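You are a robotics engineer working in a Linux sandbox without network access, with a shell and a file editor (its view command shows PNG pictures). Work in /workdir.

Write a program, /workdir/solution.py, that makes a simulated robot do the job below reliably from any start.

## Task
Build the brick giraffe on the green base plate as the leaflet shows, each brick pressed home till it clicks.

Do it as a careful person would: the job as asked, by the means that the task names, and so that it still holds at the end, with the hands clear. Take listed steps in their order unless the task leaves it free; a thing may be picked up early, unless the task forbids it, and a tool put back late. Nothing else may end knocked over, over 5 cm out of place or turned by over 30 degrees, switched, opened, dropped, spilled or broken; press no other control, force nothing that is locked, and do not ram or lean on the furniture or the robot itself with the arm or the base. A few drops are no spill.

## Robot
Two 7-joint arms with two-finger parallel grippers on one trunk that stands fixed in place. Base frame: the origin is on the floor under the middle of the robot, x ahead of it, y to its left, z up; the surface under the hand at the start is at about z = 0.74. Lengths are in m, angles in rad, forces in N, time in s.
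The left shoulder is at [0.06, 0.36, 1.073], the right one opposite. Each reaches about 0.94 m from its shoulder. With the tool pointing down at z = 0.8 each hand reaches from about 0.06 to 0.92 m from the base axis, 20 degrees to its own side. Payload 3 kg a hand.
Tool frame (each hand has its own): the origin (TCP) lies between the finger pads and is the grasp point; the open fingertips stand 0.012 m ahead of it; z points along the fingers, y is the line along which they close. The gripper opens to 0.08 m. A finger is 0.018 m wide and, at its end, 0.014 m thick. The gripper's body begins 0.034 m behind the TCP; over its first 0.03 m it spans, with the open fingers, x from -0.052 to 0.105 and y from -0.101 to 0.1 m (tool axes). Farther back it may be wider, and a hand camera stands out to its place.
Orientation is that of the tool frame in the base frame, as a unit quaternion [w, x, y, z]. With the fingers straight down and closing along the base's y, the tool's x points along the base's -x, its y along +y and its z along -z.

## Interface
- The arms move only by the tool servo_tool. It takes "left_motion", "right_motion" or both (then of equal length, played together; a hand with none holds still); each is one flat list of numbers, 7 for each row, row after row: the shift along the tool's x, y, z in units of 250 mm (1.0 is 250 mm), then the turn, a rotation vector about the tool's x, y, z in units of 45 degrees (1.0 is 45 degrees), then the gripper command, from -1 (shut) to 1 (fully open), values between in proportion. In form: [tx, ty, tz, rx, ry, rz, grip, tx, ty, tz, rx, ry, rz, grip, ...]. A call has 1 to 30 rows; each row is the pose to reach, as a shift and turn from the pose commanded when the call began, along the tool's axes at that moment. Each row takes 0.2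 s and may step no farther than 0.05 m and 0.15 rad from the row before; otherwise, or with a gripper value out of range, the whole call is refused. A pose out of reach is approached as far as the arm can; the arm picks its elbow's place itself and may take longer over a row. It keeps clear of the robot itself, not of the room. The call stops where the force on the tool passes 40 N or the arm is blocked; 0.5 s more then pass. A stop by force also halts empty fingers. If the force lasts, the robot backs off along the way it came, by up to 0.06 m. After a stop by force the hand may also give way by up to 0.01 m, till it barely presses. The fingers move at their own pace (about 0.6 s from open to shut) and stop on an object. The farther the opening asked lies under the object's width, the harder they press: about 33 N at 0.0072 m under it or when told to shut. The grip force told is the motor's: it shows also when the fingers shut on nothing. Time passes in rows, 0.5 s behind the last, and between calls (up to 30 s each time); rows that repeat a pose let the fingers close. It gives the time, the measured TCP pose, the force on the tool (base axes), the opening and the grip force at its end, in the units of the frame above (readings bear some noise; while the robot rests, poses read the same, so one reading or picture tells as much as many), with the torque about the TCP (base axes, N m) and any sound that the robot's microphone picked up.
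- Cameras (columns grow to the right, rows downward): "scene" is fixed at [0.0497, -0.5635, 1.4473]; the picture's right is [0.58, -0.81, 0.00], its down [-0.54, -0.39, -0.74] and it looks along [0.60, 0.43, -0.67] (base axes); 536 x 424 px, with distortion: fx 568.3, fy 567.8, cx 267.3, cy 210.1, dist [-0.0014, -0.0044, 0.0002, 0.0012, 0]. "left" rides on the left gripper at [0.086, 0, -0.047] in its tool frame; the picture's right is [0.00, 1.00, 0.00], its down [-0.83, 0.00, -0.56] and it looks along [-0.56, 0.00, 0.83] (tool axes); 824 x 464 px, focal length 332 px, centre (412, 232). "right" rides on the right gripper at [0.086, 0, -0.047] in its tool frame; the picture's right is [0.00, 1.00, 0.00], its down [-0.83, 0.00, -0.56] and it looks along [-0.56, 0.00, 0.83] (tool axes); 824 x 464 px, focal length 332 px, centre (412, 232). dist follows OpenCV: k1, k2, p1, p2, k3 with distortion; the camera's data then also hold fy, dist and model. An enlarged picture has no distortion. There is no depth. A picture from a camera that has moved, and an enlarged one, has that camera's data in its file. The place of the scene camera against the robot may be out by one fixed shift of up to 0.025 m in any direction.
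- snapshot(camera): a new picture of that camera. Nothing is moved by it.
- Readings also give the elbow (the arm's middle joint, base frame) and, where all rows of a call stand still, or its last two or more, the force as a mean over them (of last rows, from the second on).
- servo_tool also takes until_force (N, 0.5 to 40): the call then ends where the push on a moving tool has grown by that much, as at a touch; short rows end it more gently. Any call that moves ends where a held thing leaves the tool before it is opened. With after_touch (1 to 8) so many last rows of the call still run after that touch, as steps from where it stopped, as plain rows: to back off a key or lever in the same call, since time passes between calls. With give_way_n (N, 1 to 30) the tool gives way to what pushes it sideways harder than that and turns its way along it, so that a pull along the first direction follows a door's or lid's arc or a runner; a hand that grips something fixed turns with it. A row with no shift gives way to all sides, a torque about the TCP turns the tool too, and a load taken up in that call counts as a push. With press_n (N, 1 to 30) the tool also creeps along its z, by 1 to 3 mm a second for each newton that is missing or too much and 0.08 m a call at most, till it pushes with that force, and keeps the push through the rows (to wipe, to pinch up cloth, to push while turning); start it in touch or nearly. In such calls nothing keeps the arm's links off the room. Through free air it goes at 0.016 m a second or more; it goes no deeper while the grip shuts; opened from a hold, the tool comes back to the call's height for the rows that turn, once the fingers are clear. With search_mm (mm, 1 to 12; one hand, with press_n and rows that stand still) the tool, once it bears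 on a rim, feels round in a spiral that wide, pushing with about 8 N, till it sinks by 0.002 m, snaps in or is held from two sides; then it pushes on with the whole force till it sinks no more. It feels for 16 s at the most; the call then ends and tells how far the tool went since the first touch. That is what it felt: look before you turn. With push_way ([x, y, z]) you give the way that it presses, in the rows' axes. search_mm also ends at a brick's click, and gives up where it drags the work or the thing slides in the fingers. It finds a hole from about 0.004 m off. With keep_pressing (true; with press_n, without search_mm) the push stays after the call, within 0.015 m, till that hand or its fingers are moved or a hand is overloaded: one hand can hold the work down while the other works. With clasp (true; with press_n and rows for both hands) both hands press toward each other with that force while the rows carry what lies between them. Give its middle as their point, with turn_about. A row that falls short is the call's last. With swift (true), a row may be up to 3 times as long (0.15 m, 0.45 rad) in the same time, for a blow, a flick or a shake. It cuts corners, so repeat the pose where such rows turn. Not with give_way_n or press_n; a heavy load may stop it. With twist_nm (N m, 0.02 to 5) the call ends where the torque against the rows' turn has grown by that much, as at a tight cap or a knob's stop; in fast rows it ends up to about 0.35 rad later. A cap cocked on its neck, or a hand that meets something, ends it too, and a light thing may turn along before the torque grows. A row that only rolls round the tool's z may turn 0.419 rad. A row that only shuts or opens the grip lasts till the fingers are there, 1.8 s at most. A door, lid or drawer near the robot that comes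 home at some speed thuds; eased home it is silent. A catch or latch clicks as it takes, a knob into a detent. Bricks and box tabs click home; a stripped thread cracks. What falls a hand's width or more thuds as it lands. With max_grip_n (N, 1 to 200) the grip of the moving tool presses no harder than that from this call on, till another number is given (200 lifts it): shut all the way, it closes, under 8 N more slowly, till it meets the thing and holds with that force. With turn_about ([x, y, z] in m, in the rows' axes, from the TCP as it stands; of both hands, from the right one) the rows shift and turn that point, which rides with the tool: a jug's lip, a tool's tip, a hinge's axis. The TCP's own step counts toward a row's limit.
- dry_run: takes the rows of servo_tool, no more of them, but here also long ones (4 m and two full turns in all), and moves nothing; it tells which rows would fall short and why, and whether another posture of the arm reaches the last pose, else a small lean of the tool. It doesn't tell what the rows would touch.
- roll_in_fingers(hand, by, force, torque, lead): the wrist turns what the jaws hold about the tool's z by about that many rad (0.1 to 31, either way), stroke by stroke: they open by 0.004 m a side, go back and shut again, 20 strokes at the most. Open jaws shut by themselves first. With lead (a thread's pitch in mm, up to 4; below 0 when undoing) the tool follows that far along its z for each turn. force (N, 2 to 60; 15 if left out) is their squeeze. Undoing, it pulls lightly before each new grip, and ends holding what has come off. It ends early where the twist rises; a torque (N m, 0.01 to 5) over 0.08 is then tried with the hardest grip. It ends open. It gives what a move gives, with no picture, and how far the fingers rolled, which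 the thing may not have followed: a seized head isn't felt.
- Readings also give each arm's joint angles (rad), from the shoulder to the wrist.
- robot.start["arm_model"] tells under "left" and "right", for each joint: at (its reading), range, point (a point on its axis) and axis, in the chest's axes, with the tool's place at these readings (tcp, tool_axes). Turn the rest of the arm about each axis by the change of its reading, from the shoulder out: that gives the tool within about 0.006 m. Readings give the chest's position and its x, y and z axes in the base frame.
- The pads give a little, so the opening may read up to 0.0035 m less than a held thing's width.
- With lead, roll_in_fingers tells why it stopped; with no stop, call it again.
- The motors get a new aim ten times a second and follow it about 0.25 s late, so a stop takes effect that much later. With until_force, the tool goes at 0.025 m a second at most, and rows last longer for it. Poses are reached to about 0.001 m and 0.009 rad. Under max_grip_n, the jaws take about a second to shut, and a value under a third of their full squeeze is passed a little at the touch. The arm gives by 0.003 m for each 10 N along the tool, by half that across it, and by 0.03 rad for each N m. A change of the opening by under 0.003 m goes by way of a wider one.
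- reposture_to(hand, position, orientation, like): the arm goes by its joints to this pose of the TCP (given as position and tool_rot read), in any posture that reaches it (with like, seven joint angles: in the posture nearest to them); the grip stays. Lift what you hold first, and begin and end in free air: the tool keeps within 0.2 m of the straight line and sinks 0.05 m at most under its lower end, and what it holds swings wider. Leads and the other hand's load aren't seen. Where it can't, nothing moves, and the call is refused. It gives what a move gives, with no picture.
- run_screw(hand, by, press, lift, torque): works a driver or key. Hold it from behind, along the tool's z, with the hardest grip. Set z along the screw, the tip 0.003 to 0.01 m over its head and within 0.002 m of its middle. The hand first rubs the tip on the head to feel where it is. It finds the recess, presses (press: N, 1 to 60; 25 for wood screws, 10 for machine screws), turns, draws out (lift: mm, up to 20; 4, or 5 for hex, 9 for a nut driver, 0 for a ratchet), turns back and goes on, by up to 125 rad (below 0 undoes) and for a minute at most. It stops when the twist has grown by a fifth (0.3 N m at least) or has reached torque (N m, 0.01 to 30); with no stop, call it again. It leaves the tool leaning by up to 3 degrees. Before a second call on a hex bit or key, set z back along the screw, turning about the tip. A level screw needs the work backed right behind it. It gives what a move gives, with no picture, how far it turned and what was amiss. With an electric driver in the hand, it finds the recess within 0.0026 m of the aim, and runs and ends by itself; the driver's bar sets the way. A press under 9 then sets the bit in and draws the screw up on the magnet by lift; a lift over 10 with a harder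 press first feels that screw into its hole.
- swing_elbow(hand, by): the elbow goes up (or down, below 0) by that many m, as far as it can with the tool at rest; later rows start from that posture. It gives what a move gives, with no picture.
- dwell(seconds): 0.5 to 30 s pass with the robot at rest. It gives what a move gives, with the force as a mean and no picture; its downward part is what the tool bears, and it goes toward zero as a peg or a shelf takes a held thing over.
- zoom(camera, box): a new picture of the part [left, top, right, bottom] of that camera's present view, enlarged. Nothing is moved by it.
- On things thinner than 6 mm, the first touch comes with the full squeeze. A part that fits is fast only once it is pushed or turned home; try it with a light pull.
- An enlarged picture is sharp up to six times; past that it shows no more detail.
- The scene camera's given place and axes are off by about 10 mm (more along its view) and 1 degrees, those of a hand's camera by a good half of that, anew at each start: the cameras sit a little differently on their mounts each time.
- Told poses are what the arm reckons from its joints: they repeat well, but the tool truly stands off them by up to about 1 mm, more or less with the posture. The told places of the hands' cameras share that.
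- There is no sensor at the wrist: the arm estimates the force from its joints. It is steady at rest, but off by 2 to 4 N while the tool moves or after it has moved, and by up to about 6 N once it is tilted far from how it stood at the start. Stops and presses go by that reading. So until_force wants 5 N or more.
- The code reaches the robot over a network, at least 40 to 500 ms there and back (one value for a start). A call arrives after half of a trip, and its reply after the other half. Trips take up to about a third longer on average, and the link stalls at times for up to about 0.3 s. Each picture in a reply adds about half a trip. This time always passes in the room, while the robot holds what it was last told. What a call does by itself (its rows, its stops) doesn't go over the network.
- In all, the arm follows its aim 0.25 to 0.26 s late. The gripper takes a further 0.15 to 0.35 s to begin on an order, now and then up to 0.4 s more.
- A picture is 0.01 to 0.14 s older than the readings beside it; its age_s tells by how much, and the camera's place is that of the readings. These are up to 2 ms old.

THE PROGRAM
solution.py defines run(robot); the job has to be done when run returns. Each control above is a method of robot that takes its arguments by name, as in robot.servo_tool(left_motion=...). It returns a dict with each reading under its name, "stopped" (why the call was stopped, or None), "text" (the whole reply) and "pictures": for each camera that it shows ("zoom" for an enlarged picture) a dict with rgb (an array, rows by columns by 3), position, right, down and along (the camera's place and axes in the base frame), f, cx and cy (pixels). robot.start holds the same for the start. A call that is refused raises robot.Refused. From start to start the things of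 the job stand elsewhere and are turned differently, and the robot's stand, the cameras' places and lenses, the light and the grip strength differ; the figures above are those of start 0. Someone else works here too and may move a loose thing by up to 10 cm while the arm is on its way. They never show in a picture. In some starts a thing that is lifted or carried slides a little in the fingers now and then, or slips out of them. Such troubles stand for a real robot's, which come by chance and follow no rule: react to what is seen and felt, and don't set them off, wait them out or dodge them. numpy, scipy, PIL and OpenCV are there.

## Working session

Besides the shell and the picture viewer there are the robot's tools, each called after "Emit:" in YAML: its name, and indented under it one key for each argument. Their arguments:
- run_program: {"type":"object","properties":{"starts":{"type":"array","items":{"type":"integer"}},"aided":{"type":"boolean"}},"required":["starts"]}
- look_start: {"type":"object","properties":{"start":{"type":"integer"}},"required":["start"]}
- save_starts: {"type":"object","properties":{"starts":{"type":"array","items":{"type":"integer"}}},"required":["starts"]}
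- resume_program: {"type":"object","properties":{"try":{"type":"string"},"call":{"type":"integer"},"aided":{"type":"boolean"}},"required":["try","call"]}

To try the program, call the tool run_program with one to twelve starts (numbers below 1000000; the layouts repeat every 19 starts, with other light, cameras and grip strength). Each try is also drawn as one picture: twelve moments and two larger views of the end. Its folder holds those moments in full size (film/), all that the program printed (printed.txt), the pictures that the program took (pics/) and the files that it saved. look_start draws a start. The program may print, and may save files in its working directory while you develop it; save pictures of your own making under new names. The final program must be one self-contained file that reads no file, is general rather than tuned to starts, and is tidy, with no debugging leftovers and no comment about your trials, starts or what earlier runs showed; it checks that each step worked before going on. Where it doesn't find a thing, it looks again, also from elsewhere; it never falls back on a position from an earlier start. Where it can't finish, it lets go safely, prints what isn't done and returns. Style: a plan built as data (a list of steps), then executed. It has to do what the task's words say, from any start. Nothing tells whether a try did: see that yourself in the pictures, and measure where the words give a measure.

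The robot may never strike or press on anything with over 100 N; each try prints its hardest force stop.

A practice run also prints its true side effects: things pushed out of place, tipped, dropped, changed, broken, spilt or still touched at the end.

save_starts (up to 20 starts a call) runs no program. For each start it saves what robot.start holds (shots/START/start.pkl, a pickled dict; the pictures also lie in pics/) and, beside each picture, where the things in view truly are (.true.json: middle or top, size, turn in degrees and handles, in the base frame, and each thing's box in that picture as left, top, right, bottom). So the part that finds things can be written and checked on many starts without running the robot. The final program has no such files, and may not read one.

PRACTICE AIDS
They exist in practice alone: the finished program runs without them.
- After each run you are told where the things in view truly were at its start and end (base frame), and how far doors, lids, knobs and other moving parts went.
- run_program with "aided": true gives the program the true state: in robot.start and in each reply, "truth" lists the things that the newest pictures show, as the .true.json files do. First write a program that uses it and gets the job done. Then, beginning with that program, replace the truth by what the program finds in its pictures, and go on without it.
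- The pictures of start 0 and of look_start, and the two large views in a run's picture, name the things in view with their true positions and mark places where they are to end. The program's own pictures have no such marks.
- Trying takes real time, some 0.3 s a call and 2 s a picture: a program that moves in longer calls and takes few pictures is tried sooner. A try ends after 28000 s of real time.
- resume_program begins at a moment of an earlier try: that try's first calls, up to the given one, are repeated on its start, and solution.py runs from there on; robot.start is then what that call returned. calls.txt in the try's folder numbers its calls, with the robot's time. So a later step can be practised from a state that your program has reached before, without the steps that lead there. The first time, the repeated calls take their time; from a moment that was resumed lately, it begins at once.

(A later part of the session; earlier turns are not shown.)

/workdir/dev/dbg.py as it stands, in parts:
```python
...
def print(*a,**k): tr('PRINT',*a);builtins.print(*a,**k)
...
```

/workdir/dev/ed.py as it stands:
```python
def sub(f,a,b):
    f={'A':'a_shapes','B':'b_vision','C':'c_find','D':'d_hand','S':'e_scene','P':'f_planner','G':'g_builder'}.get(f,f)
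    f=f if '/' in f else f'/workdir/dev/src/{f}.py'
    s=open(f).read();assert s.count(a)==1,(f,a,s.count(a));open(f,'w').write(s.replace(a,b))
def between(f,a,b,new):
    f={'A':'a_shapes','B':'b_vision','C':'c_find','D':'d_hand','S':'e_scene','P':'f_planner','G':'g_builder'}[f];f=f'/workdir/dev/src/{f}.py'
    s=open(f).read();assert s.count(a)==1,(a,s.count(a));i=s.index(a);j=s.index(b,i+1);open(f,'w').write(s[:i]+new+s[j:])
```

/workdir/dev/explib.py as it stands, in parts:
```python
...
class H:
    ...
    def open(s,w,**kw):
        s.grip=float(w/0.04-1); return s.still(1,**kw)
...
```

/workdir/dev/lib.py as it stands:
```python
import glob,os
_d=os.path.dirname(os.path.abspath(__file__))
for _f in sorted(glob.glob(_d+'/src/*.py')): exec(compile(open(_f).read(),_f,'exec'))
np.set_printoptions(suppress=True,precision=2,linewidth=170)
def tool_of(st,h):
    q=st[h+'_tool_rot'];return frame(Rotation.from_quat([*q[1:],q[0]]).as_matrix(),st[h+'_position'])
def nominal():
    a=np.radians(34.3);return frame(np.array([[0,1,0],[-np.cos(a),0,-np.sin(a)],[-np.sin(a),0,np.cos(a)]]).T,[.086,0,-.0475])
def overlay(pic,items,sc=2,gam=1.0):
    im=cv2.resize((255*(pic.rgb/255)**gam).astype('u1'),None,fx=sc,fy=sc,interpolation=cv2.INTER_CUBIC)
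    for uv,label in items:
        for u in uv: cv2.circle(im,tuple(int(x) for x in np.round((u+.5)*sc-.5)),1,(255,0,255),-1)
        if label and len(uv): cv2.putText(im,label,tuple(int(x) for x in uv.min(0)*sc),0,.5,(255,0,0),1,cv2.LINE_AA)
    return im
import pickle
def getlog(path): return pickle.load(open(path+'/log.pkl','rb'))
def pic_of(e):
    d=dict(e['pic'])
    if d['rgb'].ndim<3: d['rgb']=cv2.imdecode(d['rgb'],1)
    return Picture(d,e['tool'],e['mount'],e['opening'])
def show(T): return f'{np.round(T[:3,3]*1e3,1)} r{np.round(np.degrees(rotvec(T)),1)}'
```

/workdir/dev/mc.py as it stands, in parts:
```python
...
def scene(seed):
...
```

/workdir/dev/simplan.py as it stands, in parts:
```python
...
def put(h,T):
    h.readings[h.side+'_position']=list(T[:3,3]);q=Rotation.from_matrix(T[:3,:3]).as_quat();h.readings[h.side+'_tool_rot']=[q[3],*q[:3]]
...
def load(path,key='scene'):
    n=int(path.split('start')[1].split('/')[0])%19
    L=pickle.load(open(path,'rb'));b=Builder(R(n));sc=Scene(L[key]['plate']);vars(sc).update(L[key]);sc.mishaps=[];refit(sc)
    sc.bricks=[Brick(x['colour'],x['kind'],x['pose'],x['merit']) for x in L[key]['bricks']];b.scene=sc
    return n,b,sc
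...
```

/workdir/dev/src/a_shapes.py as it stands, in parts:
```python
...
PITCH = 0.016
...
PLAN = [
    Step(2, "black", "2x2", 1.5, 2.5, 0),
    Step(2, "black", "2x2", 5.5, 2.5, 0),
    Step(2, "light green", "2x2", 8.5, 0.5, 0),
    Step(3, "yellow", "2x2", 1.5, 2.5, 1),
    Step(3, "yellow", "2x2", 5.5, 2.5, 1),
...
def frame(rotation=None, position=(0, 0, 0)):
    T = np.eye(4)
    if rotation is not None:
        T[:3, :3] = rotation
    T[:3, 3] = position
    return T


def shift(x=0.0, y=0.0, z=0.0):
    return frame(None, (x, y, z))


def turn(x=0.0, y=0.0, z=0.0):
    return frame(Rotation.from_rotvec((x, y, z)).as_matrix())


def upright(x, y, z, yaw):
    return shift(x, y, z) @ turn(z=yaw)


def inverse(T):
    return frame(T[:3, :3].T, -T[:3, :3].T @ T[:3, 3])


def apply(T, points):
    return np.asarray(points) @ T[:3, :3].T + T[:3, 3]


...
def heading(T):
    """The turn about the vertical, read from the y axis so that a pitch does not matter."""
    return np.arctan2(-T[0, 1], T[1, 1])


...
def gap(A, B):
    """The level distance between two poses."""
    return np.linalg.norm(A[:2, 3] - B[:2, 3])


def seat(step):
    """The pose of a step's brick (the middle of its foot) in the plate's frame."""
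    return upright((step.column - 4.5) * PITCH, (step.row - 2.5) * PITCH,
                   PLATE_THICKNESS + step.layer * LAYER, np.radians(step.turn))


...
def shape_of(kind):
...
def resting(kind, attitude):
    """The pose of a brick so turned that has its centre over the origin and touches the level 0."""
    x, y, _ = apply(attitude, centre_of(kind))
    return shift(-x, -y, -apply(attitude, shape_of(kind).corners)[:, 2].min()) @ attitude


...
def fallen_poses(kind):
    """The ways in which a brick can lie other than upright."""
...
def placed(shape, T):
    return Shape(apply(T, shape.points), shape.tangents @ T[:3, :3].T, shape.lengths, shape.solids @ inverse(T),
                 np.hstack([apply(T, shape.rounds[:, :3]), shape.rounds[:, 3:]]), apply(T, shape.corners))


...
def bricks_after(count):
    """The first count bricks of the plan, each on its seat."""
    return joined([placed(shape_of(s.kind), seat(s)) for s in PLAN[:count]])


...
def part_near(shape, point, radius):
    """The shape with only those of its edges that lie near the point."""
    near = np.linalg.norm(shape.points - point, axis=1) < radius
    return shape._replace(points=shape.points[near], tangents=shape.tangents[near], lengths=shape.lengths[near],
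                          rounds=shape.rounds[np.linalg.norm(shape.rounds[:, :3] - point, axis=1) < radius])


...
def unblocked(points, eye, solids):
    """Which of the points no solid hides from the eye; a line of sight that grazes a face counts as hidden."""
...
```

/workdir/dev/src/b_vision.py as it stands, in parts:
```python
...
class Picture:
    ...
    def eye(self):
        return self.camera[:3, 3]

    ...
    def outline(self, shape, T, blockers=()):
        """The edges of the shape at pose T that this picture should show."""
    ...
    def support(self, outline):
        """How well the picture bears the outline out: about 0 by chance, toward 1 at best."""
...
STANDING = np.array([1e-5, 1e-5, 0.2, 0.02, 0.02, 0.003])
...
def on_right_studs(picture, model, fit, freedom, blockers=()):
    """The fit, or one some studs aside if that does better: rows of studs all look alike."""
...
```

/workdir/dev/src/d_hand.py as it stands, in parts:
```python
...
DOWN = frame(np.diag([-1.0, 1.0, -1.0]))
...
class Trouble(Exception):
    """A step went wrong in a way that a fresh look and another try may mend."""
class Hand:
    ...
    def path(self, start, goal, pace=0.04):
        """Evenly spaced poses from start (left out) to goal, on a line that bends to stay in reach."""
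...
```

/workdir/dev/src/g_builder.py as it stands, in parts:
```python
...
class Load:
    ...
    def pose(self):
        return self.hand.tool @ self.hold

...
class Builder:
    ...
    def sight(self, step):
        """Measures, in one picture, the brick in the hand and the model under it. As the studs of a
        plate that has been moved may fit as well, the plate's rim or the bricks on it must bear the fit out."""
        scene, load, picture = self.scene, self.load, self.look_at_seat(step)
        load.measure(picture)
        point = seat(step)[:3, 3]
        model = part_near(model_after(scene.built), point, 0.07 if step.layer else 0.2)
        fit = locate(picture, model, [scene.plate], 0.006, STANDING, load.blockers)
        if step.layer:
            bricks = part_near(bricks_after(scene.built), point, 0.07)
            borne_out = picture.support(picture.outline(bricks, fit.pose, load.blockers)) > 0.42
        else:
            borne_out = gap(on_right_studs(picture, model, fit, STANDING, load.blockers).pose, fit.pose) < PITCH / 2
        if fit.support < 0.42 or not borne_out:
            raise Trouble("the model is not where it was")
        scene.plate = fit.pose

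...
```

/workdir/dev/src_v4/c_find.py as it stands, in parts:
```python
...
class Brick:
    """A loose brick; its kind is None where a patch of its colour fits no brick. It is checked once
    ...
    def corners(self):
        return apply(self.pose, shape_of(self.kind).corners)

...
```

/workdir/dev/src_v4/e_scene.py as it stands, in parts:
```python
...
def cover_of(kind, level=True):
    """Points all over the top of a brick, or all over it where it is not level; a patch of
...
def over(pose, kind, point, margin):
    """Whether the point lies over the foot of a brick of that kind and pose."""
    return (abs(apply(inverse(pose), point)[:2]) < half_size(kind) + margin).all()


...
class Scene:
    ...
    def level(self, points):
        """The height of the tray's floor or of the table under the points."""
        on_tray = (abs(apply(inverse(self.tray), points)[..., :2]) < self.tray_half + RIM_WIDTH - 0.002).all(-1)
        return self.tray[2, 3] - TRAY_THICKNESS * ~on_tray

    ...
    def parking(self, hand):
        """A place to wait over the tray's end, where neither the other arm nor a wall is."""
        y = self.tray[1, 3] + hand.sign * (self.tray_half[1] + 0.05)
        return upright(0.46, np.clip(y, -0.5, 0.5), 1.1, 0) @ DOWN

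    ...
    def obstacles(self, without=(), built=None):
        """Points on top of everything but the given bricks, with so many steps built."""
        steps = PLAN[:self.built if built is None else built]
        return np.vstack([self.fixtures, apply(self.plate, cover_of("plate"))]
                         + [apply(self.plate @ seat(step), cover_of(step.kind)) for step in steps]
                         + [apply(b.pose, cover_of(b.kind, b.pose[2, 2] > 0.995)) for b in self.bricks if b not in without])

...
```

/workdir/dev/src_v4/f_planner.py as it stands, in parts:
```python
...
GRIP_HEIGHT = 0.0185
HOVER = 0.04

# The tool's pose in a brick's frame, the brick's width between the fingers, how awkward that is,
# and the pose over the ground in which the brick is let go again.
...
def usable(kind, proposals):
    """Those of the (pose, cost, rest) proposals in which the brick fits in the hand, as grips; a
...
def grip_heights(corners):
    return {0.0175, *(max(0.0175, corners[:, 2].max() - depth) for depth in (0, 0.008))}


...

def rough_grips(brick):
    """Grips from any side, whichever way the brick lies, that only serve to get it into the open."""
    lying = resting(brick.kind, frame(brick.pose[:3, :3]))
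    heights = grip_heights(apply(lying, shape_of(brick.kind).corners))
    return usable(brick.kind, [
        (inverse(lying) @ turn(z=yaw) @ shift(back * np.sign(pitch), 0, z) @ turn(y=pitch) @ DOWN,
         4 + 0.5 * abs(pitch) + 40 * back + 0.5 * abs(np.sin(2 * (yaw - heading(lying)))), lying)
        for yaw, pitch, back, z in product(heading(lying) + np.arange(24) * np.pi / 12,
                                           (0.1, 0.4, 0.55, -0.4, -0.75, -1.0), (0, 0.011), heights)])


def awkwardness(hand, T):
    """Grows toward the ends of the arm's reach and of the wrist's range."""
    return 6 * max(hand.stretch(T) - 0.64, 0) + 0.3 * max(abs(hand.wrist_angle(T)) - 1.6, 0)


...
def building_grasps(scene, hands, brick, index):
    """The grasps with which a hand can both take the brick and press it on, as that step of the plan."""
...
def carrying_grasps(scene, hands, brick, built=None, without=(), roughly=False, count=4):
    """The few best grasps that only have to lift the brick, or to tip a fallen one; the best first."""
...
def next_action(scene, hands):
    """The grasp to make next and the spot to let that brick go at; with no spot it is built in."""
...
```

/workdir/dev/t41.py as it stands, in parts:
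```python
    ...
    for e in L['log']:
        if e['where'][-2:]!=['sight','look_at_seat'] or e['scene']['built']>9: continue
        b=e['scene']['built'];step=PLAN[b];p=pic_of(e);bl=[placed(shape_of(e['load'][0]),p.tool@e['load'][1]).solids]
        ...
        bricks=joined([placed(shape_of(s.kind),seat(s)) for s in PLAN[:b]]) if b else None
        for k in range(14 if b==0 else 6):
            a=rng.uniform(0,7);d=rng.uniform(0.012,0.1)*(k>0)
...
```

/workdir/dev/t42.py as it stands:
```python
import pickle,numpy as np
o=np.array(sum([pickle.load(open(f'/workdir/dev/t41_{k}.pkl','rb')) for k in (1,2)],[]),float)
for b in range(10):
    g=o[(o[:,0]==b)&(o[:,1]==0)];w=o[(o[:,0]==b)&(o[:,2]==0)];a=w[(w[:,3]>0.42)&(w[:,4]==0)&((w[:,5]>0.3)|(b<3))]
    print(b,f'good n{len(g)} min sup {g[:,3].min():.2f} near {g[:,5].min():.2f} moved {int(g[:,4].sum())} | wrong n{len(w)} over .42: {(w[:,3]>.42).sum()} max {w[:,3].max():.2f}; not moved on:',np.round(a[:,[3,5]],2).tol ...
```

```bash
cd /workdir && sed -i 's/range(14 if b==0 else 6)/range(6)/; s/>9: continue/>8 or e["scene"]["built"]<3: continue/' dev/t41.py && sed -i 's/for b in range(10)/for b in range(3,9)/' dev/t42.py && (nohup sh -c 'python3 dev/t41.py 1 021_start57 021_start58 021_start59 021_start60 021_start61; python3 dev/t41.py 2 021_start63 021_start67 021_start70 021_start75 017_start47; python3 dev/t42.py' > dev/t41.out 2>&1 &) ; cat dev/mc3.py; sed -n 1,92p dev/src/e_scene.py
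```

```text
import sys;sys.path.insert(0,'dev')
from mc import *
def fallen(seed):
    rng=np.random.default_rng(seed+999);n,b,sc=scene(seed)
    k=int(rng.choice([0,0,1,2,3,4,5,7,7,10,12,16,17,18,19,int(rng.integers(20))]));sc.built=k;sc.bricks=sc.bricks[k:]
    br=sc.bricks.pop(0 if seed%3 else int(rng.integers(len(sc.bricks))))
    rests=fallen_poses(br.kind);ri=int(rng.integers(len(rests)))
    while True:
        p=sc.plate[:3,3]+np.r_[rng.normal(0,[.08,.2]),0];onp=over(sc.plate,'plate',p,-.008)
        T=upright(*p[:2],sc.level(p)+onp*.0108,rng.uniform(0,6.28))@rests[ri];c=apply(T,cover_of(br.kind,False))
        ob=sc.obstacles();ob=ob[ob[:,2]>sc.level(p)+onp*.0108+.001];q=apply(inverse(sc.tray),p)
        if cKDTree(ob[:,:2]).query(c[:,:2])[0].min()>.004 and p[0]<.84 and p[0]>.3 and -.42<q[1]<.52 and abs(q[0])<.19: break
    br.pose=T;sc.bricks.append(br);return n,b,sc,br,ri,onp
if __name__=='__main__':
  for seed in eval(sys.argv[1]):
    n,b,sc,br,ri,onp=fallen(seed);k=sc.built;out=[];t=time.time();rng=np.random.default_rng(seed)
    for h in b.hands: put(h,sc.parking(h))
    try:
        for _ in range(26):
            if br.stands: break
            g,spot=next_action(sc,b.hands)
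            if spot is None: sc.built+=1;sc.bricks.remove(g.brick);out.append('B');continue
            T=g.brick.pose@g.spin@g.grip.pose;U=spot@g.grip.pose;d=lambda T:round(np.degrees(np.arccos(min(1,-T[2,2]))))
            out.append(f'{g.hand.side[0]}:{d(T)}>{d(U)} c{g.cost:.1f}' if g.brick is br else 'o')
            g.brick.pose=shift(*rng.normal(0,.002,2))@topple(g.brick.kind,spot);g.brick.laid_at=sc.built
    except Trouble as e: out.append(str(e))
    print(seed,k,br.kind,'rest',ri,'plate' if onp else '','OK' if br.stands else 'FAIL',' '.join(out),round(time.time()-t,1),flush=True)
# ----------------------------------------------------------------- the scene and the room in it

TRAY_THICKNESS = 0.009
RIM_WIDTH, RIM_HEIGHT = 0.008, 0.004
LEAFLET_LENGTH, LEAFLET_LEAN = 0.3, np.radians(30)
FOREARM_DEPTH, FOREARM_WIDTH = 0.075, 0.12
# How far round the tray, to the robot and the right, then ahead and to the left, bricks are sought.
SURROUNDINGS = np.array([[0.16, 0.1], [0.2, 0.25]])
ROOM_TO_THE_WALL = 0.27


def grid(half, z, spacing):
    return box_corners(*(np.linspace(-h, h, 2 + int(2 * h / spacing)) for h in half), np.atleast_1d(z))


def height_of(kind):
    return shape_of(kind).corners[:, 2].max()


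@functools.cache
def cover_of(kind, level=True):
    """Points all over the top of a brick, or all over it where it is not level; a patch of
    unknown kind counts as large."""
    if kind is None:
        return grid((0.02, 0.02), 2 * PITCH, 0.006)
    heights = np.linspace(height_of(kind), 0, 1 if level else 4)
    if kind == "horn":
        return np.vstack([circle(0, 0, z, HORN_RADIUS, 16)[0] for z in heights])
    return grid(half_size(kind), heights, 0.006)


def over(pose, kind, point, margin):
    """Whether the point lies over the foot of a brick of that kind and pose."""
    return (abs(apply(inverse(pose), point)[:2]) < half_size(kind) + margin).all()


def one_and_the_same(a, b):
    """Whether two sightings lie so close that they cannot be of two bricks."""
    margin = 0.006 if a.kind and b.kind else 0.014
    return any(over(p.pose, p.kind or "2x2", q.centre, margin) and abs((q.centre - p.centre) @ p.pose[:3, 2]) < LAYER
               for p, q in ((a, b), (b, a)))


def hand_boxes(shut, opened, margin=0.0, load=None):
    """The low and high corners of boxes, endless toward the wrist, that hold the hand with its
    fingers anywhere between two openings, and its load (corners in the tool's frame)."""
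    boxes = [((-0.055, -0.105), (0.048, 0.105), -0.03), ((0.0, -0.038), (0.109, 0.038), -0.03),
             ((-0.095, -0.095), (0.095, 0.095), -0.09)]
    for front, thickness in ((0.0128, 0.0163), (-0.004, 0.021), (-0.012, 0.028), (-0.022, 0.038)):
        inner, outer = shut / 2, opened / 2 + thickness
        boxes += [((-0.0113, inner), (0.0113, outer), front), ((-0.0113, -outer), (0.0113, -inner), front)]
    if load is not None:
        boxes.append((load[:, :2].min(0), load[:, :2].max(0), load[:, 2].max()))
    return (np.array([(*low, -np.inf) for low, _, _ in boxes]) - margin,
            np.array([(*high, front) for _, high, front in boxes]) + margin)


def front_corners(boxes):
    low, high = boxes
    return np.vstack([np.column_stack([x[:, 0], y[:, 1], high[:, 2]]) for x, y in product((low, high), repeat=2)])


def clearance(boxes, local):
    """The least distance, up to 0.01 m, from the boxes to points in the tool's frame."""
    outside = np.maximum(np.maximum(boxes[0] - local[:, None], local[:, None] - boxes[1]), 0)
    return np.sqrt((outside ** 2).sum(2).min(initial=0.01 ** 2))


class Scene:
    """What is known of the things on the table, and the tool poses at which something went wrong."""

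    def __init__(self, plate):
        self.plate, self.floor, self.built, self.bricks, self.mishaps = plate, plate[2, 3], 0, [], []
        self.tray = self.tray_half = self.leaflet = self.fixtures = None

    def note_furniture(self, pictures, masks):
        """Finds the tray, and tells whether it did, and the leaflet; where that is not seen, a wide
        one right behind the tray stands for it."""
        found = find_tray(pictures, masks, self.plate)
        if found is None:
            return False
        self.tray, self.tray_half = found
        a, b = self.tray_half + RIM_WIDTH / 2
        rims = [apply(shift(x, y), grid(half, RIM_HEIGHT, 0.006)) for side in (-1, 1)
                for x, y, half in ((side * a, 0, (RIM_WIDTH / 2, b)), (0, side * b, (a, RIM_WIDTH / 2)))]
        foot, half_width = find_leaflet(pictures, masks, *found) or (self.tray @ shift(a + 0.03), b + 0.1)
        sheet = foot @ shift(z=-TRAY_THICKNESS) @ turn(y=LEAFLET_LEAN - np.pi / 2) @ shift(LEAFLET_LENGTH / 2)
        half = LEAFLET_LENGTH / 2, max(half_width, 0.21) + 0.01
        self.leaflet = apply(sheet, grid(half, (-0.01, 0), 1))
        self.fixtures = np.vstack([apply(self.tray, np.vstack(rims)), apply(sheet, grid(half, 0.003, 0.012))])
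        return True
```

```bash
cd /workdir && sed -n '116,225p' dev/src/e_scene.py; cat dev/mc.py | head -24 | cut -c1-220
```

```text
        """The shape of each brick that is built in."""
        return [placed(shape_of(step.kind), self.plate @ seat(step)) for step in PLAN[:self.built]]

    def in_view(self, hand, T, points, built=None):
        """The share of the points that the model leaves in view of the hand's camera at T."""
        model = model_after(self.built if built is None else built)
        eye = apply(inverse(self.plate) @ T, hand.mount[:3, 3])
        return unblocked(apply(inverse(self.plate), points), eye, model.solids).mean()

    def level(self, points):
        """The height of the tray's floor or of the table under the points."""
        on_tray = (abs(apply(inverse(self.tray), points)[..., :2]) < self.tray_half + RIM_WIDTH - 0.002).all(-1)
        return self.tray[2, 3] - TRAY_THICKNESS * ~on_tray

    def floors(self, picture, pixel):
        """The heights on which a brick seen at the pixel may rest: the ground, then the model's tops."""
        uppermost = {(step.column, step.row): step for step in PLAN[:self.built]}.values()
        found = [self.level(picture.on_level(pixel, self.tray[2, 3] + LAYER / 2))]
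        for pose, kind in [(self.plate, "plate")] + [(self.plate @ seat(step), step.kind) for step in uppermost]:
            top = pose[2, 3] + height_of(kind)
            if over(pose, kind, picture.on_level(pixel, top + LAYER / 2), 0.004):
                found.append(top)
        return found

    def grounded(self, picture, kind, pose):
        """A brick's pose, slid along the line of sight till it rests on the nearest floor."""
        corners, centre = apply(pose, shape_of(kind).corners), apply(pose, centre_of(kind))
        low, pixel = corners[:, 2].min(), picture.project(centre)
        ground = self.level(corners[corners[:, 2] < low + 0.001].mean(0))
        floor = min([ground] + self.floors(picture, pixel)[1:], key=lambda z: abs(z - low))
        return shift(*picture.on_level(pixel, floor + centre[2] - low) - centre) @ pose

    def astray(self, brick):
        """Whether the brick has fallen over or lies on the plate."""
        return brick.pose[2, 2] < 0.995 or over(self.plate, "plate", brick.centre, 0.005)

    def stock(self):
        """For each colour and kind, how many more bricks are known than the plan still needs."""
        stock = Counter((brick.colour, brick.kind) for brick in self.bricks)
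        stock.subtract((step.colour, step.kind) for step in PLAN[self.built:])
        return stock

    def doubtful(self):
        """The patches and spare bricks that have the colour of a missing brick, the likeliest first."""
        stock = self.stock()
        colours = {colour for colour, _ in -stock}
        found = [b for b in self.bricks if b.colour in colours and stock[b.colour, b.kind] > 0 and not b.checked
                 and (apply(inverse(self.tray), b.centre)[:2] * [[-1], [1]] < self.tray_half + SURROUNDINGS).all()]
        return sorted(found, key=lambda b: (b.merit, gap(b.pose, self.tray)))

    def parking(self, hand):
        """A place to wait over the tray's end, where neither the other arm nor a wall is."""
        y = self.tray[1, 3] + hand.sign * (self.tray_half[1] + 0.05)
        return upright(0.46, np.clip(y, -0.5, 0.5), 1.1, 0) @ DOWN

    def open_to(self, hand, pose):
        """Whether the place lies well clear of where the other hand waits."""
        return hand.sign * (pose[1, 3] - self.tray[1, 3]) > 0.24 - self.tray_half[1]

    @contextlib.contextmanager
    def noting_mishap(self, T):
        try:
            yield
        except Trouble:
            self.mishaps.append(T)
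            raise

    def went_wrong_at(self, T):
        """Whether the hand has had a mishap in this pose, or in it turned half round."""
        return any(np.linalg.norm(T[:3, 3] - M[:3, 3]) < 0.0028 and abs(T[:3, 1] @ M[:3, 1]) > 0.99
                   and T[:3, 2] @ M[:3, 2] > 0.99 for M in self.mishaps)

    def obstacles(self, without=(), built=None):
        """Points on top of everything but the given bricks, with so many steps built."""
        steps = PLAN[:self.built if built is None else built]
        return np.vstack([self.fixtures, apply(self.plate, cover_of("plate"))]
                         + [apply(self.plate @ seat(step), cover_of(step.kind)) for step in steps]
                         + [apply(b.pose, cover_of(b.kind, b.pose[2, 2] > 0.995)) for b in self.bricks if b not in without])

    def room(self, hand, T, boxes, obstacles):
        """How much room the hand at T and its forearm leave, up to 0.01 m; 0 where they touch."""
        corners, wrist = apply(T, front_corners(boxes)), hand.wrist(T)
        rightmost = apply(inverse(self.tray), np.vstack([corners, apply(T, (0, 0, -WRIST_BACK)) - [0, 0.08, 0]]))[:, 1].min()
        if (corners[:, 2] < self.level(corners)).any() or rightmost < -self.tray_half[1] - ROOM_TO_THE_WALL:
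            return 0.0
        tall = obstacles[obstacles[:, 2] > wrist[2] - FOREARM_DEPTH, :2] - wrist[:2]
        back = -turn(z=hand.bearing(T))[:2, 0]
        if (np.linalg.norm(tall - np.clip(tall @ back, 0, 0.3)[:, None] * back, axis=1) < FOREARM_WIDTH).any():
            return 0.0
        near = (obstacles[:, 2] > corners[:, 2].min() - 0.01) & (abs(obstacles[:, :2] - T[:2, 3]) < 0.25).all(1)
        return clearance(boxes, apply(inverse(T), obstacles[near]))

    def with_room(self, hand, pose):
        """The pose, or one as near above it as the open hand has room and reach."""
        boxes, obstacles = hand_boxes(0, WIDE_OPEN, 0.02), self.obstacles()
        while pose[2, 3] < 1.2 and not self.room(hand, hand.within_reach(pose), boxes, obstacles):
            pose = shift(z=0.01) @ pose
        return hand.within_reach(pose)

    def route(self, hand, goal, load=None):
        """The corners of the lowest free way from where the hand is to the goal."""
        start, obstacles = hand.tool, self.obstacles()
        boxes = hand_boxes(0, max(hand.opening, hand.asked_opening), 0.012, load)
        for height in np.arange(min(start[2, 3], goal[2, 3]), 1.25, 0.02):
            ends = [hand.within_reach(shift(z=height - T[2, 3]) @ T) if height > T[2, 3] else T for T in (start, goal)]
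            if all(self.room(hand, T, boxes, obstacles) for T in hand.path(*ends, pace=0.015)):
                return [T for T in ends if T is not start and T is not goal] + [goal]
        raise Trouble("there is no free way for the hand")
import sys,os;os.environ['OMP_NUM_THREADS']='1';os.environ['OPENBLAS_NUM_THREADS']='1';sys.path.insert(0,'dev')
from simplan import *
paths=[f'runs/008_start{n}/log.pkl' for n in(2,5,6,8,10,12,13)]+sorted(glob.glob('runs/010_start*/log.pkl'))
def scene(seed):
    rng=np.random.default_rng(seed);n,b,sc=load(paths[seed%len(paths)]);sc.bricks=[]
    for st in PLAN:
        while True:
            x,y=rng.uniform(-.19,.19),rng.uniform(-.37,.5)
            if x>.135 and (y<.3 or rng.random()<.5): continue
            if x<-.135 and rng.random()<.4: continue
            p=apply(sc.tray,(x,y,0))
            if p[0]>.86 or p[0]<.28: continue
            T=upright(*p[:2],sc.level(p),rng.uniform(0,6.28));c=apply(T,cover_of(st.kind))
            ob=np.vstack([sc.fixtures,apply(sc.plate,cover_of('plate'))]);t=cKDTree(ob[:,:2])
            if t.query(c[:,:2])[0].min()<.003 or over(sc.plate,'plate',p,.045): continue
            if sc.bricks and cKDTree(np.vstack([apply(o.pose,cover_of(o.kind)) for o in sc.bricks])[:,:2]).query(c[:,:2])[0].min()<.015: continue
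            sc.bricks.append(Brick(st.colour,st.kind,T,1));break
    return n,b,sc
if __name__=='__main__':
    for seed in range(int(sys.argv[1]),int(sys.argv[2])):
        n,b,sc=scene(seed);r,t=simulate(b,sc)
        print(seed,n,r.count('('),t,r[r.index('TROUBLE'):] if 'TROUBLE' in r else 'ok' if sc.built==20 else 'LOOP '+r[-150:],flush=True)
```

```bash
cd /workdir && cat > dev/mc4.py <<'EOF'
import sys;sys.path.insert(0,'dev')
from mc import *
def near(seed):
    rng=np.random.default_rng(seed+5999);n,b,sc=scene(seed)
    k=int(rng.integers(5,20));sc.built=k;sc.bricks=sc.bricks[k:];br=sc.bricks.pop(0)
    rests=[np.eye(4)]+fallen_poses(br.kind);ri=0 if rng.random()<.4 else int(rng.integers(1,len(rests)))
    model=np.vstack([apply(sc.plate@seat(s),cover_of(s.kind)) for s in PLAN[:k]])
    while True:
        p=apply(sc.plate,(rng.uniform(-.11,.11),rng.uniform(-.08,.08),0));onp=over(sc.plate,'plate',p,-.002)
        T=upright(*p[:2],sc.level(p)+onp*.0108,rng.uniform(0,6.28))@rests[ri];c=apply(T,cover_of(br.kind,False))
        ob=sc.obstacles();ob=ob[ob[:,2]>sc.level(p)+onp*.0108+.001]
        if cKDTree(ob[:,:2]).query(c[:,:2])[0].min()>.003 and not any(over(sc.plate@seat(s),s.kind,p,0) for s in PLAN[:k]): break
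    br.pose=T;sc.bricks.append(br);return n,b,sc,br,ri,onp,cKDTree(model[:,:2]).query(c[:,:2])[0].min()
if __name__=='__main__':
  for seed in eval(sys.argv[1]):
    n,b,sc,br,ri,onp,d=near(seed);t=time.time();q=apply(inverse(sc.plate),br.centre)
    for h in b.hands: put(h,sc.parking(h))
    ok=br.stands and any(building_grasps(sc,b.hands,br,sc.built))
    ok=ok or carrying_grasps(sc,b.hands,br,without=sc.bricks,count=1) or carrying_grasps(sc,b.hands,br,without=sc.bricks,roughly=True,count=1)
    print(seed,sc.built,br.kind.replace(' ',''),'rest',ri,'plate' if onp else 'tray','OK' if ok else 'FAIL',f'gap {d*1e3:.0f} at {q[0]*1e3:.0f},{q[1]*1e3:.0f}',round(time.time()-t,1),flush=True)
EOF
timeout 500 python3 dev/mc4.py 'range(200)' > dev/mc4.out; grep -c OK dev/mc4.out; grep FAIL dev/mc4.out | cut -d' ' -f1-6,8- | tr '\n' ';'; cat dev/t41.out
```

```text
177
1 16 2x3 rest 2 tray gap 7 at 41,-80 0.5;3 13 2x2 rest 2 plate gap 3 at -11,36 2.4;7 19 horn rest 2 plate gap 6 at -77,11 2.9;19 13 2x2 rest 0 plate gap 9 at -7,42 2.9;20 16 2x3 rest 0 plate gap 6 at 64,23 1.4;31 7 2x6 rest 2 tray gap 43 at -90,-68 0.3;47 18 horn rest 2 plate gap 18 at 75,10 1.1;75 16 2x3 rest 2 plate gap 13 at 48,41 1.6;85 10 2x2slope rest 0 plate gap 10 at 10,-44 2.2;95 9 2x2 rest 0 tray gap 8 at 51,-72 1.4;97 12 2x2slope rest 1 plate gap 6 at -52,38 2.4;99 9 2x2 rest 0 plate gap 4 at 54,18 2.7;100 14 2x2 rest 0 plate gap 4 at -22,37 3.1;122 15 2x2 rest 2 plate gap 16 at 67,22 1.6;125 7 2x6 rest 0 plate gap 8 at -47,-42 0.5;160 9 2x2 rest 1 plate gap 5 at 24,-38 2.5;161 17 2x3slope rest 0 plate gap 6 at -66,-37 1.6;166 19 horn rest 1 tray gap 18 at 84,-79 0.2;167 18 horn rest 2 tray gap 4 at 91,-31 0.8;171 14 2x2 rest 0 plate gap 4 at 28,-44 2.6;190 13 2x2 rest 0 plate gap 10 at 66,10 2.7;192 19 horn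 rest 1 plate gap 13 at 21,-41 0.5;195 13 2x2 rest 0 plate gap 3 at -31,41 2.7;
```

```bash
cd /workdir && cat > dev/mc5.py <<'EOF'
import sys;sys.path.insert(0,'dev')
import mc4
from mc4 import *
G=carrying_grasps.__globals__
def variant(n,pitches,far,high):
    def rough_grips(brick):
        lying=resting(brick.kind,frame(brick.pose[:3,:3]));corners=apply(lying,shape_of(brick.kind).corners)
        heights=grip_heights(corners)|({corners[:,2].max()+high} if high else set());props=[]
        for yaw,pitch in product(heading(lying)+np.arange(n)*2*np.pi/n,pitches):
            way=np.sign(pitch)*turn(z=yaw)[:3,0];edge=(corners@way).max()
            for back,z in product({0,0.011}|{edge+f for f in far},heights):
                props.append((inverse(lying)@shift(*back*way[:2],z)@turn(z=yaw)@turn(y=pitch)@DOWN,4+.5*abs(pitch)+40*back,lying))
        return usable(brick.kind,props)
    return rough_grips
P0=(0.1,0.4,0.55,-0.4,-0.75,-1.0);P1=(0.1,0.3,0.42,0.55,0.65,-0.4,-0.6,-0.75,-0.9,-1.0,-1.1)
V=dict(a=variant(24,P0,(0,),0),b=variant(24,P0,(-0.003,0.003),0),c=variant(48,P1,(-0.003,0.003),0),d=variant(24,P1,(0.002,),0.003))
seeds=[int(l.split()[0]) for l in open('dev/mc4.out') if 'FAIL' in l]
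for name in sys.argv[1]:
    G['rough_grips']=V[name];bad=[];t=time.time()
    for seed in seeds:
        n,b,sc,br,ri,onp,d=near(seed)
        for h in b.hands: put(h,sc.parking(h))
        if not carrying_grasps(sc,b.hands,br,without=sc.bricks,roughly=True,count=1): bad.append(seed)
    print(name,len(bad),bad,round((time.time()-t)/len(seeds),1),flush=True)
EOF
timeout 560 python3 dev/mc5.py abdc; cat dev/t41.out
```

```text
a 11 [1, 3, 7, 47, 95, 99, 100, 160, 166, 167, 192] 1.0
b 8 [1, 7, 47, 95, 100, 166, 167, 192] 1.2
d 4 [1, 95, 166, 192] 2.1
c 6 [1, 7, 47, 95, 166, 192] 3.4
3 good n12 min sup 0.80 near 0.70 moved 0 | wrong n60 over .42: 13 max 0.67; not moved on: [[0.62, 0.35], [0.44, 0.33]]
4 good n10 min sup 0.80 near 0.75 moved 0 | wrong n50 over .42: 4 max 0.52; not moved on: [[0.52, 0.37], [0.44, 0.4]]
5 good n11 min sup 0.82 near 0.83 moved 0 | wrong n55 over .42: 1 max 0.51; not moved on: [[0.51, 0.34]]
6 good n12 min sup 0.80 near 0.78 moved 0 | wrong n60 over .42: 3 max 0.59; not moved on: [[0.46, 0.32]]
7 good n10 min sup 0.73 near 0.66 moved 0 | wrong n50 over .42: 3 max 0.63; not moved on: [[0.61, 0.53], [0.63, 0.56]]
8 good n12 min sup 0.73 near 0.73 moved 0 | wrong n60 over .42: 8 max 0.80; not moved on: [[0.44, 0.44], [0.53, 0.53], [0.55, 0.55], [0.79, 0.79], [0.79, 0.79], [0.79, 0.79], [0.8, 0.8], [0.45, 0.45]]
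```

```bash
cd /workdir/dev && cat > e.py <<'EOF'
from ed import *
between('P','def rough_grips(brick):','def awkwardness(','''def rough_grips(brick):
    """Grips from any side, whichever way the brick lies, that only serve to get it into the open;
    where it lies close to the model, the fingertips take no more than its outer edge."""
    lying, proposals = resting(brick.kind, frame(brick.pose[:3, :3])), []
    shape = placed(shape_of(brick.kind), lying)
    highest = shape.corners[:, 2].max() + 0.003
    for angle, pitch in product(np.arange(24) * np.pi / 12, ROUGH_PITCHES):
        yaw = turn(z=heading(lying) + angle)
        way, attitude = np.sign(pitch) * yaw[:3, 0], yaw @ turn(y=pitch) @ DOWN
        for back, z in product((0, 0.011, (shape.corners @ way).max() + 0.002), grip_heights(shape.corners) | {highest}):
            T = shift(*back * way[:2], z) @ attitude
            if not unblocked(apply(T, [(0, -0.06, 0.009)]), apply(T, (0, 0.06, 0.009)), shape.solids)[0]:
                cost = 4 + 0.5 * abs(pitch) + 40 * back + 0.5 * abs(np.sin(2 * angle)) + 0.6 * (z == highest)
                proposals.append((inverse(lying) @ T, cost, lying))
    return usable(brick.kind, proposals)


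''')
sub('P','''HOVER = 0.04
''','''HOVER = 0.04
ROUGH_PITCHES = (0.1, 0.3, 0.42, 0.55, 0.65, -0.4, -0.6, -0.75, -0.9, -1.0, -1.1)
''')
between('G','''        if step.layer:
            bricks = part_near''','''            raise Trouble("the model is not where it was")''','''        bricks = part_near(bricks_after(scene.built), point, 0.07) if step.layer else model
        if (min(fit.support, picture.support(picture.outline(bricks, fit.pose, load.blockers))) < 0.42
                or gap(on_right_studs(picture, model, fit, STANDING, load.blockers).pose, fit.pose) > PITCH / 2):
''')
sub('G','''As the studs of a
        plate that has been moved may fit as well, the plate's rim or the bricks on it must bear the fit out."""''','''As the studs of a plate
        that has been moved may fit as well, the bricks on it must also fit, and no fit a stud aside do better."""''')
EOF
python3 e.py && cd .. && (timeout 500 python3 dev/mc4.py 'range(200)' > dev/mc4b.out & timeout 500 python3 dev/simplan.py runs/021_start70/log.pkl | cut -c1-200; cat > dev/t43.py <<'EOF'
import sys;sys.path.insert(0,'dev')
from mc import *
n,b,sc=load('runs/021_start70/log.pkl');s=getlog('runs/021_start70')['last']
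sc.plate=s['plate'];sc.built=16;sc.bricks=[Brick(x['colour'],x['kind'],x['pose'],1) for x in s['bricks']]
for h in b.hands: put(h,sc.parking(h))
t=time.time();g,spot=next_action(sc,b.hands);print(g.brick.kind,g.hand.side,g.cost,g.grip.pose[:3,3]*1e3,g.grip.pose[:3,2],spot[:3,3],time.time()-t)
EOF
python3 dev/t43.py; wait); grep -c OK dev/mc4b.out; grep FAIL dev/mc4b.out | cut -d' ' -f1-6,8- | tr '\n' ';'
```

```text
13 R R R R R R R L L L (l 2x2 slope h23p23) L L (l 2x2 slope h16p11) L L (r 2x2 h22p21n) L L R R L L 14.5
2x3 right 6.044266809850098 [  0.  -11.   26.4] [-0.    0.56 -0.83] [ 0.49 -0.33  0.76] 4.508401155471802
196
1 16 2x3 rest 2 tray gap 7 at 41,-80 0.9;95 9 2x2 rest 0 tray gap 8 at 51,-72 2.1;166 19 horn rest 1 tray gap 18 at 84,-79 0.8;192 19 horn rest 1 plate gap 13 at 21,-41 1.9;
```

```bash
cd /workdir && grep -l "log.pkl" dev/exp*.py; grep -n " 63[0-9]\.\| 65[0-9]\." runs/021_start70/calls.txt | head -20 | tr '\n' ';'; grep -n -A22 "^class Brick" dev/src/c_find.py | cut -d- -f2- | head -16; sed -n 1,14p dev/simplan.py | cut -c1-260; cat dev/exp6.py
```

```text
dev/exp2.py
dev/explib.py
267:267 630.6 s servo_tool;268:268 635.2 s servo_tool;269:269 637.2 s servo_tool;275:275 651.1 s swing_elbow;276:276 653.5 s servo_tool;277:277 653.8 s snapshot;278:278 656.4 s servo_tool;279:279 656.6 s snapshot;7:class Brick:
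    """A loose brick; its kind is None where a patch of its colour fits no brick. It is checked once
    it has been looked at closely, and laid_at tells during which step a hand last laid it down."""

    def __init__(self, colour, kind, pose, merit=0.0):
        self.colour, self.kind, self.pose, self.merit = colour, kind, pose, merit
        self.checked, self.laid_at = False, None

    @property
    def stands(self):
        return self.pose[2, 2] > 0.88

    @property
    def centre(self):
        return apply(self.pose, centre_of(self.kind or "2x2"))

import sys,pickle,time,glob;sys.path.insert(0,'dev')
from lib import *
class R:
    def __init__(s,n): s.start=pickle.load(open(f'shots/{n}/start.pkl','rb'))
def put(h,T):
    h.readings[h.side+'_position']=list(T[:3,3]);q=Rotation.from_matrix(T[:3,:3]).as_quat();h.readings[h.side+'_tool_rot']=[q[3],*q[:3]]
def refit(sc):
    if sc.fixtures is None: return
    a,b=sc.tray_half+RIM_WIDTH/2
    rims=[apply(shift(x,y),grid(half,RIM_HEIGHT,0.006)) for side in(-1,1) for x,y,half in((side*a,0,(RIM_WIDTH/2,b)),(0,side*b,(a,RIM_WIDTH/2)))]
    sc.fixtures=np.vstack([sc.fixtures,apply(sc.tray,np.vstack(rims))])
def load(path,key='scene'):
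    n=int(path.split('start')[1].split('/')[0])%19
    L=pickle.load(open(path,'rb'));b=Builder(R(n));sc=Scene(L[key]['plate']);vars(sc).update(L[key]);sc.mishaps=[];refit(sc)


_prep2=Builder.prepare
def prepare(self):
    _prep2(self);sc=self.scene
    rng=np.random.default_rng(int(abs(sc.plate[0,3])*1e6))
    kinds=['2x2','horn',['2x2 slope','2x3 slope'][rng.integers(2)],['2x3','2x6','2x2'][rng.integers(3)]]
    for n,kind in enumerate(kinds):
      try:
        c=[(g.cost+rng.random(),g) for br in sc.bricks if br.kind==kind and br.laid_at is None for g in carrying_grasps(sc,self.hands,br)[:1]]
        g=min(c,key=lambda x:x[0])[1]
        if not self.pick(g) and not self.pick(carrying_grasps(sc,self.hands,g.brick)[0]): continue
        h=g.hand;spot=next(free_spots(sc,h,g.brick,g.grip._replace(rest=turn(y=.2)),True))
        p=sc.plate[:3,3] if n==0 else spot[:3,3]
        T=upright(*p[:2],.749+.115,h.bearing(shift(*p))-h.sign*WRIST_MIDDLE)@turn(*[(.9,0),(0,1.0),(.9,0),(-.9,0)][rng.integers(4)])@DOWN
        if not h.reaches(T): T=upright(*p[:2],.749+.115,h.bearing(shift(*p)))@turn(x=.9)@DOWN
        self.travel(h,h.within_reach(T));h.set_fingers(.07);self.load=None;tr('DROPPED',g.brick.colour,kind,showt(T))
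        g.brick.pose=shift(*p);g.brick.laid_at=0;sc.bricks.append(g.brick)
      except (Trouble,StopIteration,ValueError,IndexError) as e: tr('EXP',repr(e));self.free_hands()
    self.survey();tr('AFTER DROPS',[brs(x) for x in sc.bricks if not x.kind or sc.astray(x)])
Builder.prepare=prepare
```

```bash
cd /workdir; ls; wc -l dev/src/*.py; cat dev/mk.sh
```

```text
dev
pics
runs
shots
solution.py
start0
  292 dev/src/a_shapes.py
  269 dev/src/b_vision.py
  211 dev/src/c_find.py
  191 dev/src/d_hand.py
  223 dev/src/e_scene.py
  272 dev/src/f_planner.py
  423 dev/src/g_builder.py
 1881 total
#!/bin/bash
cd /workdir
if [ "$1" = final ]; then cat dev/src/*.py > solution.py; else cat dev/src/*.py dev/dbg.py $1 > solution.py; fi
python3 -c "import ast;ast.parse(open('solution.py').read())" && wc -l solution.py
```

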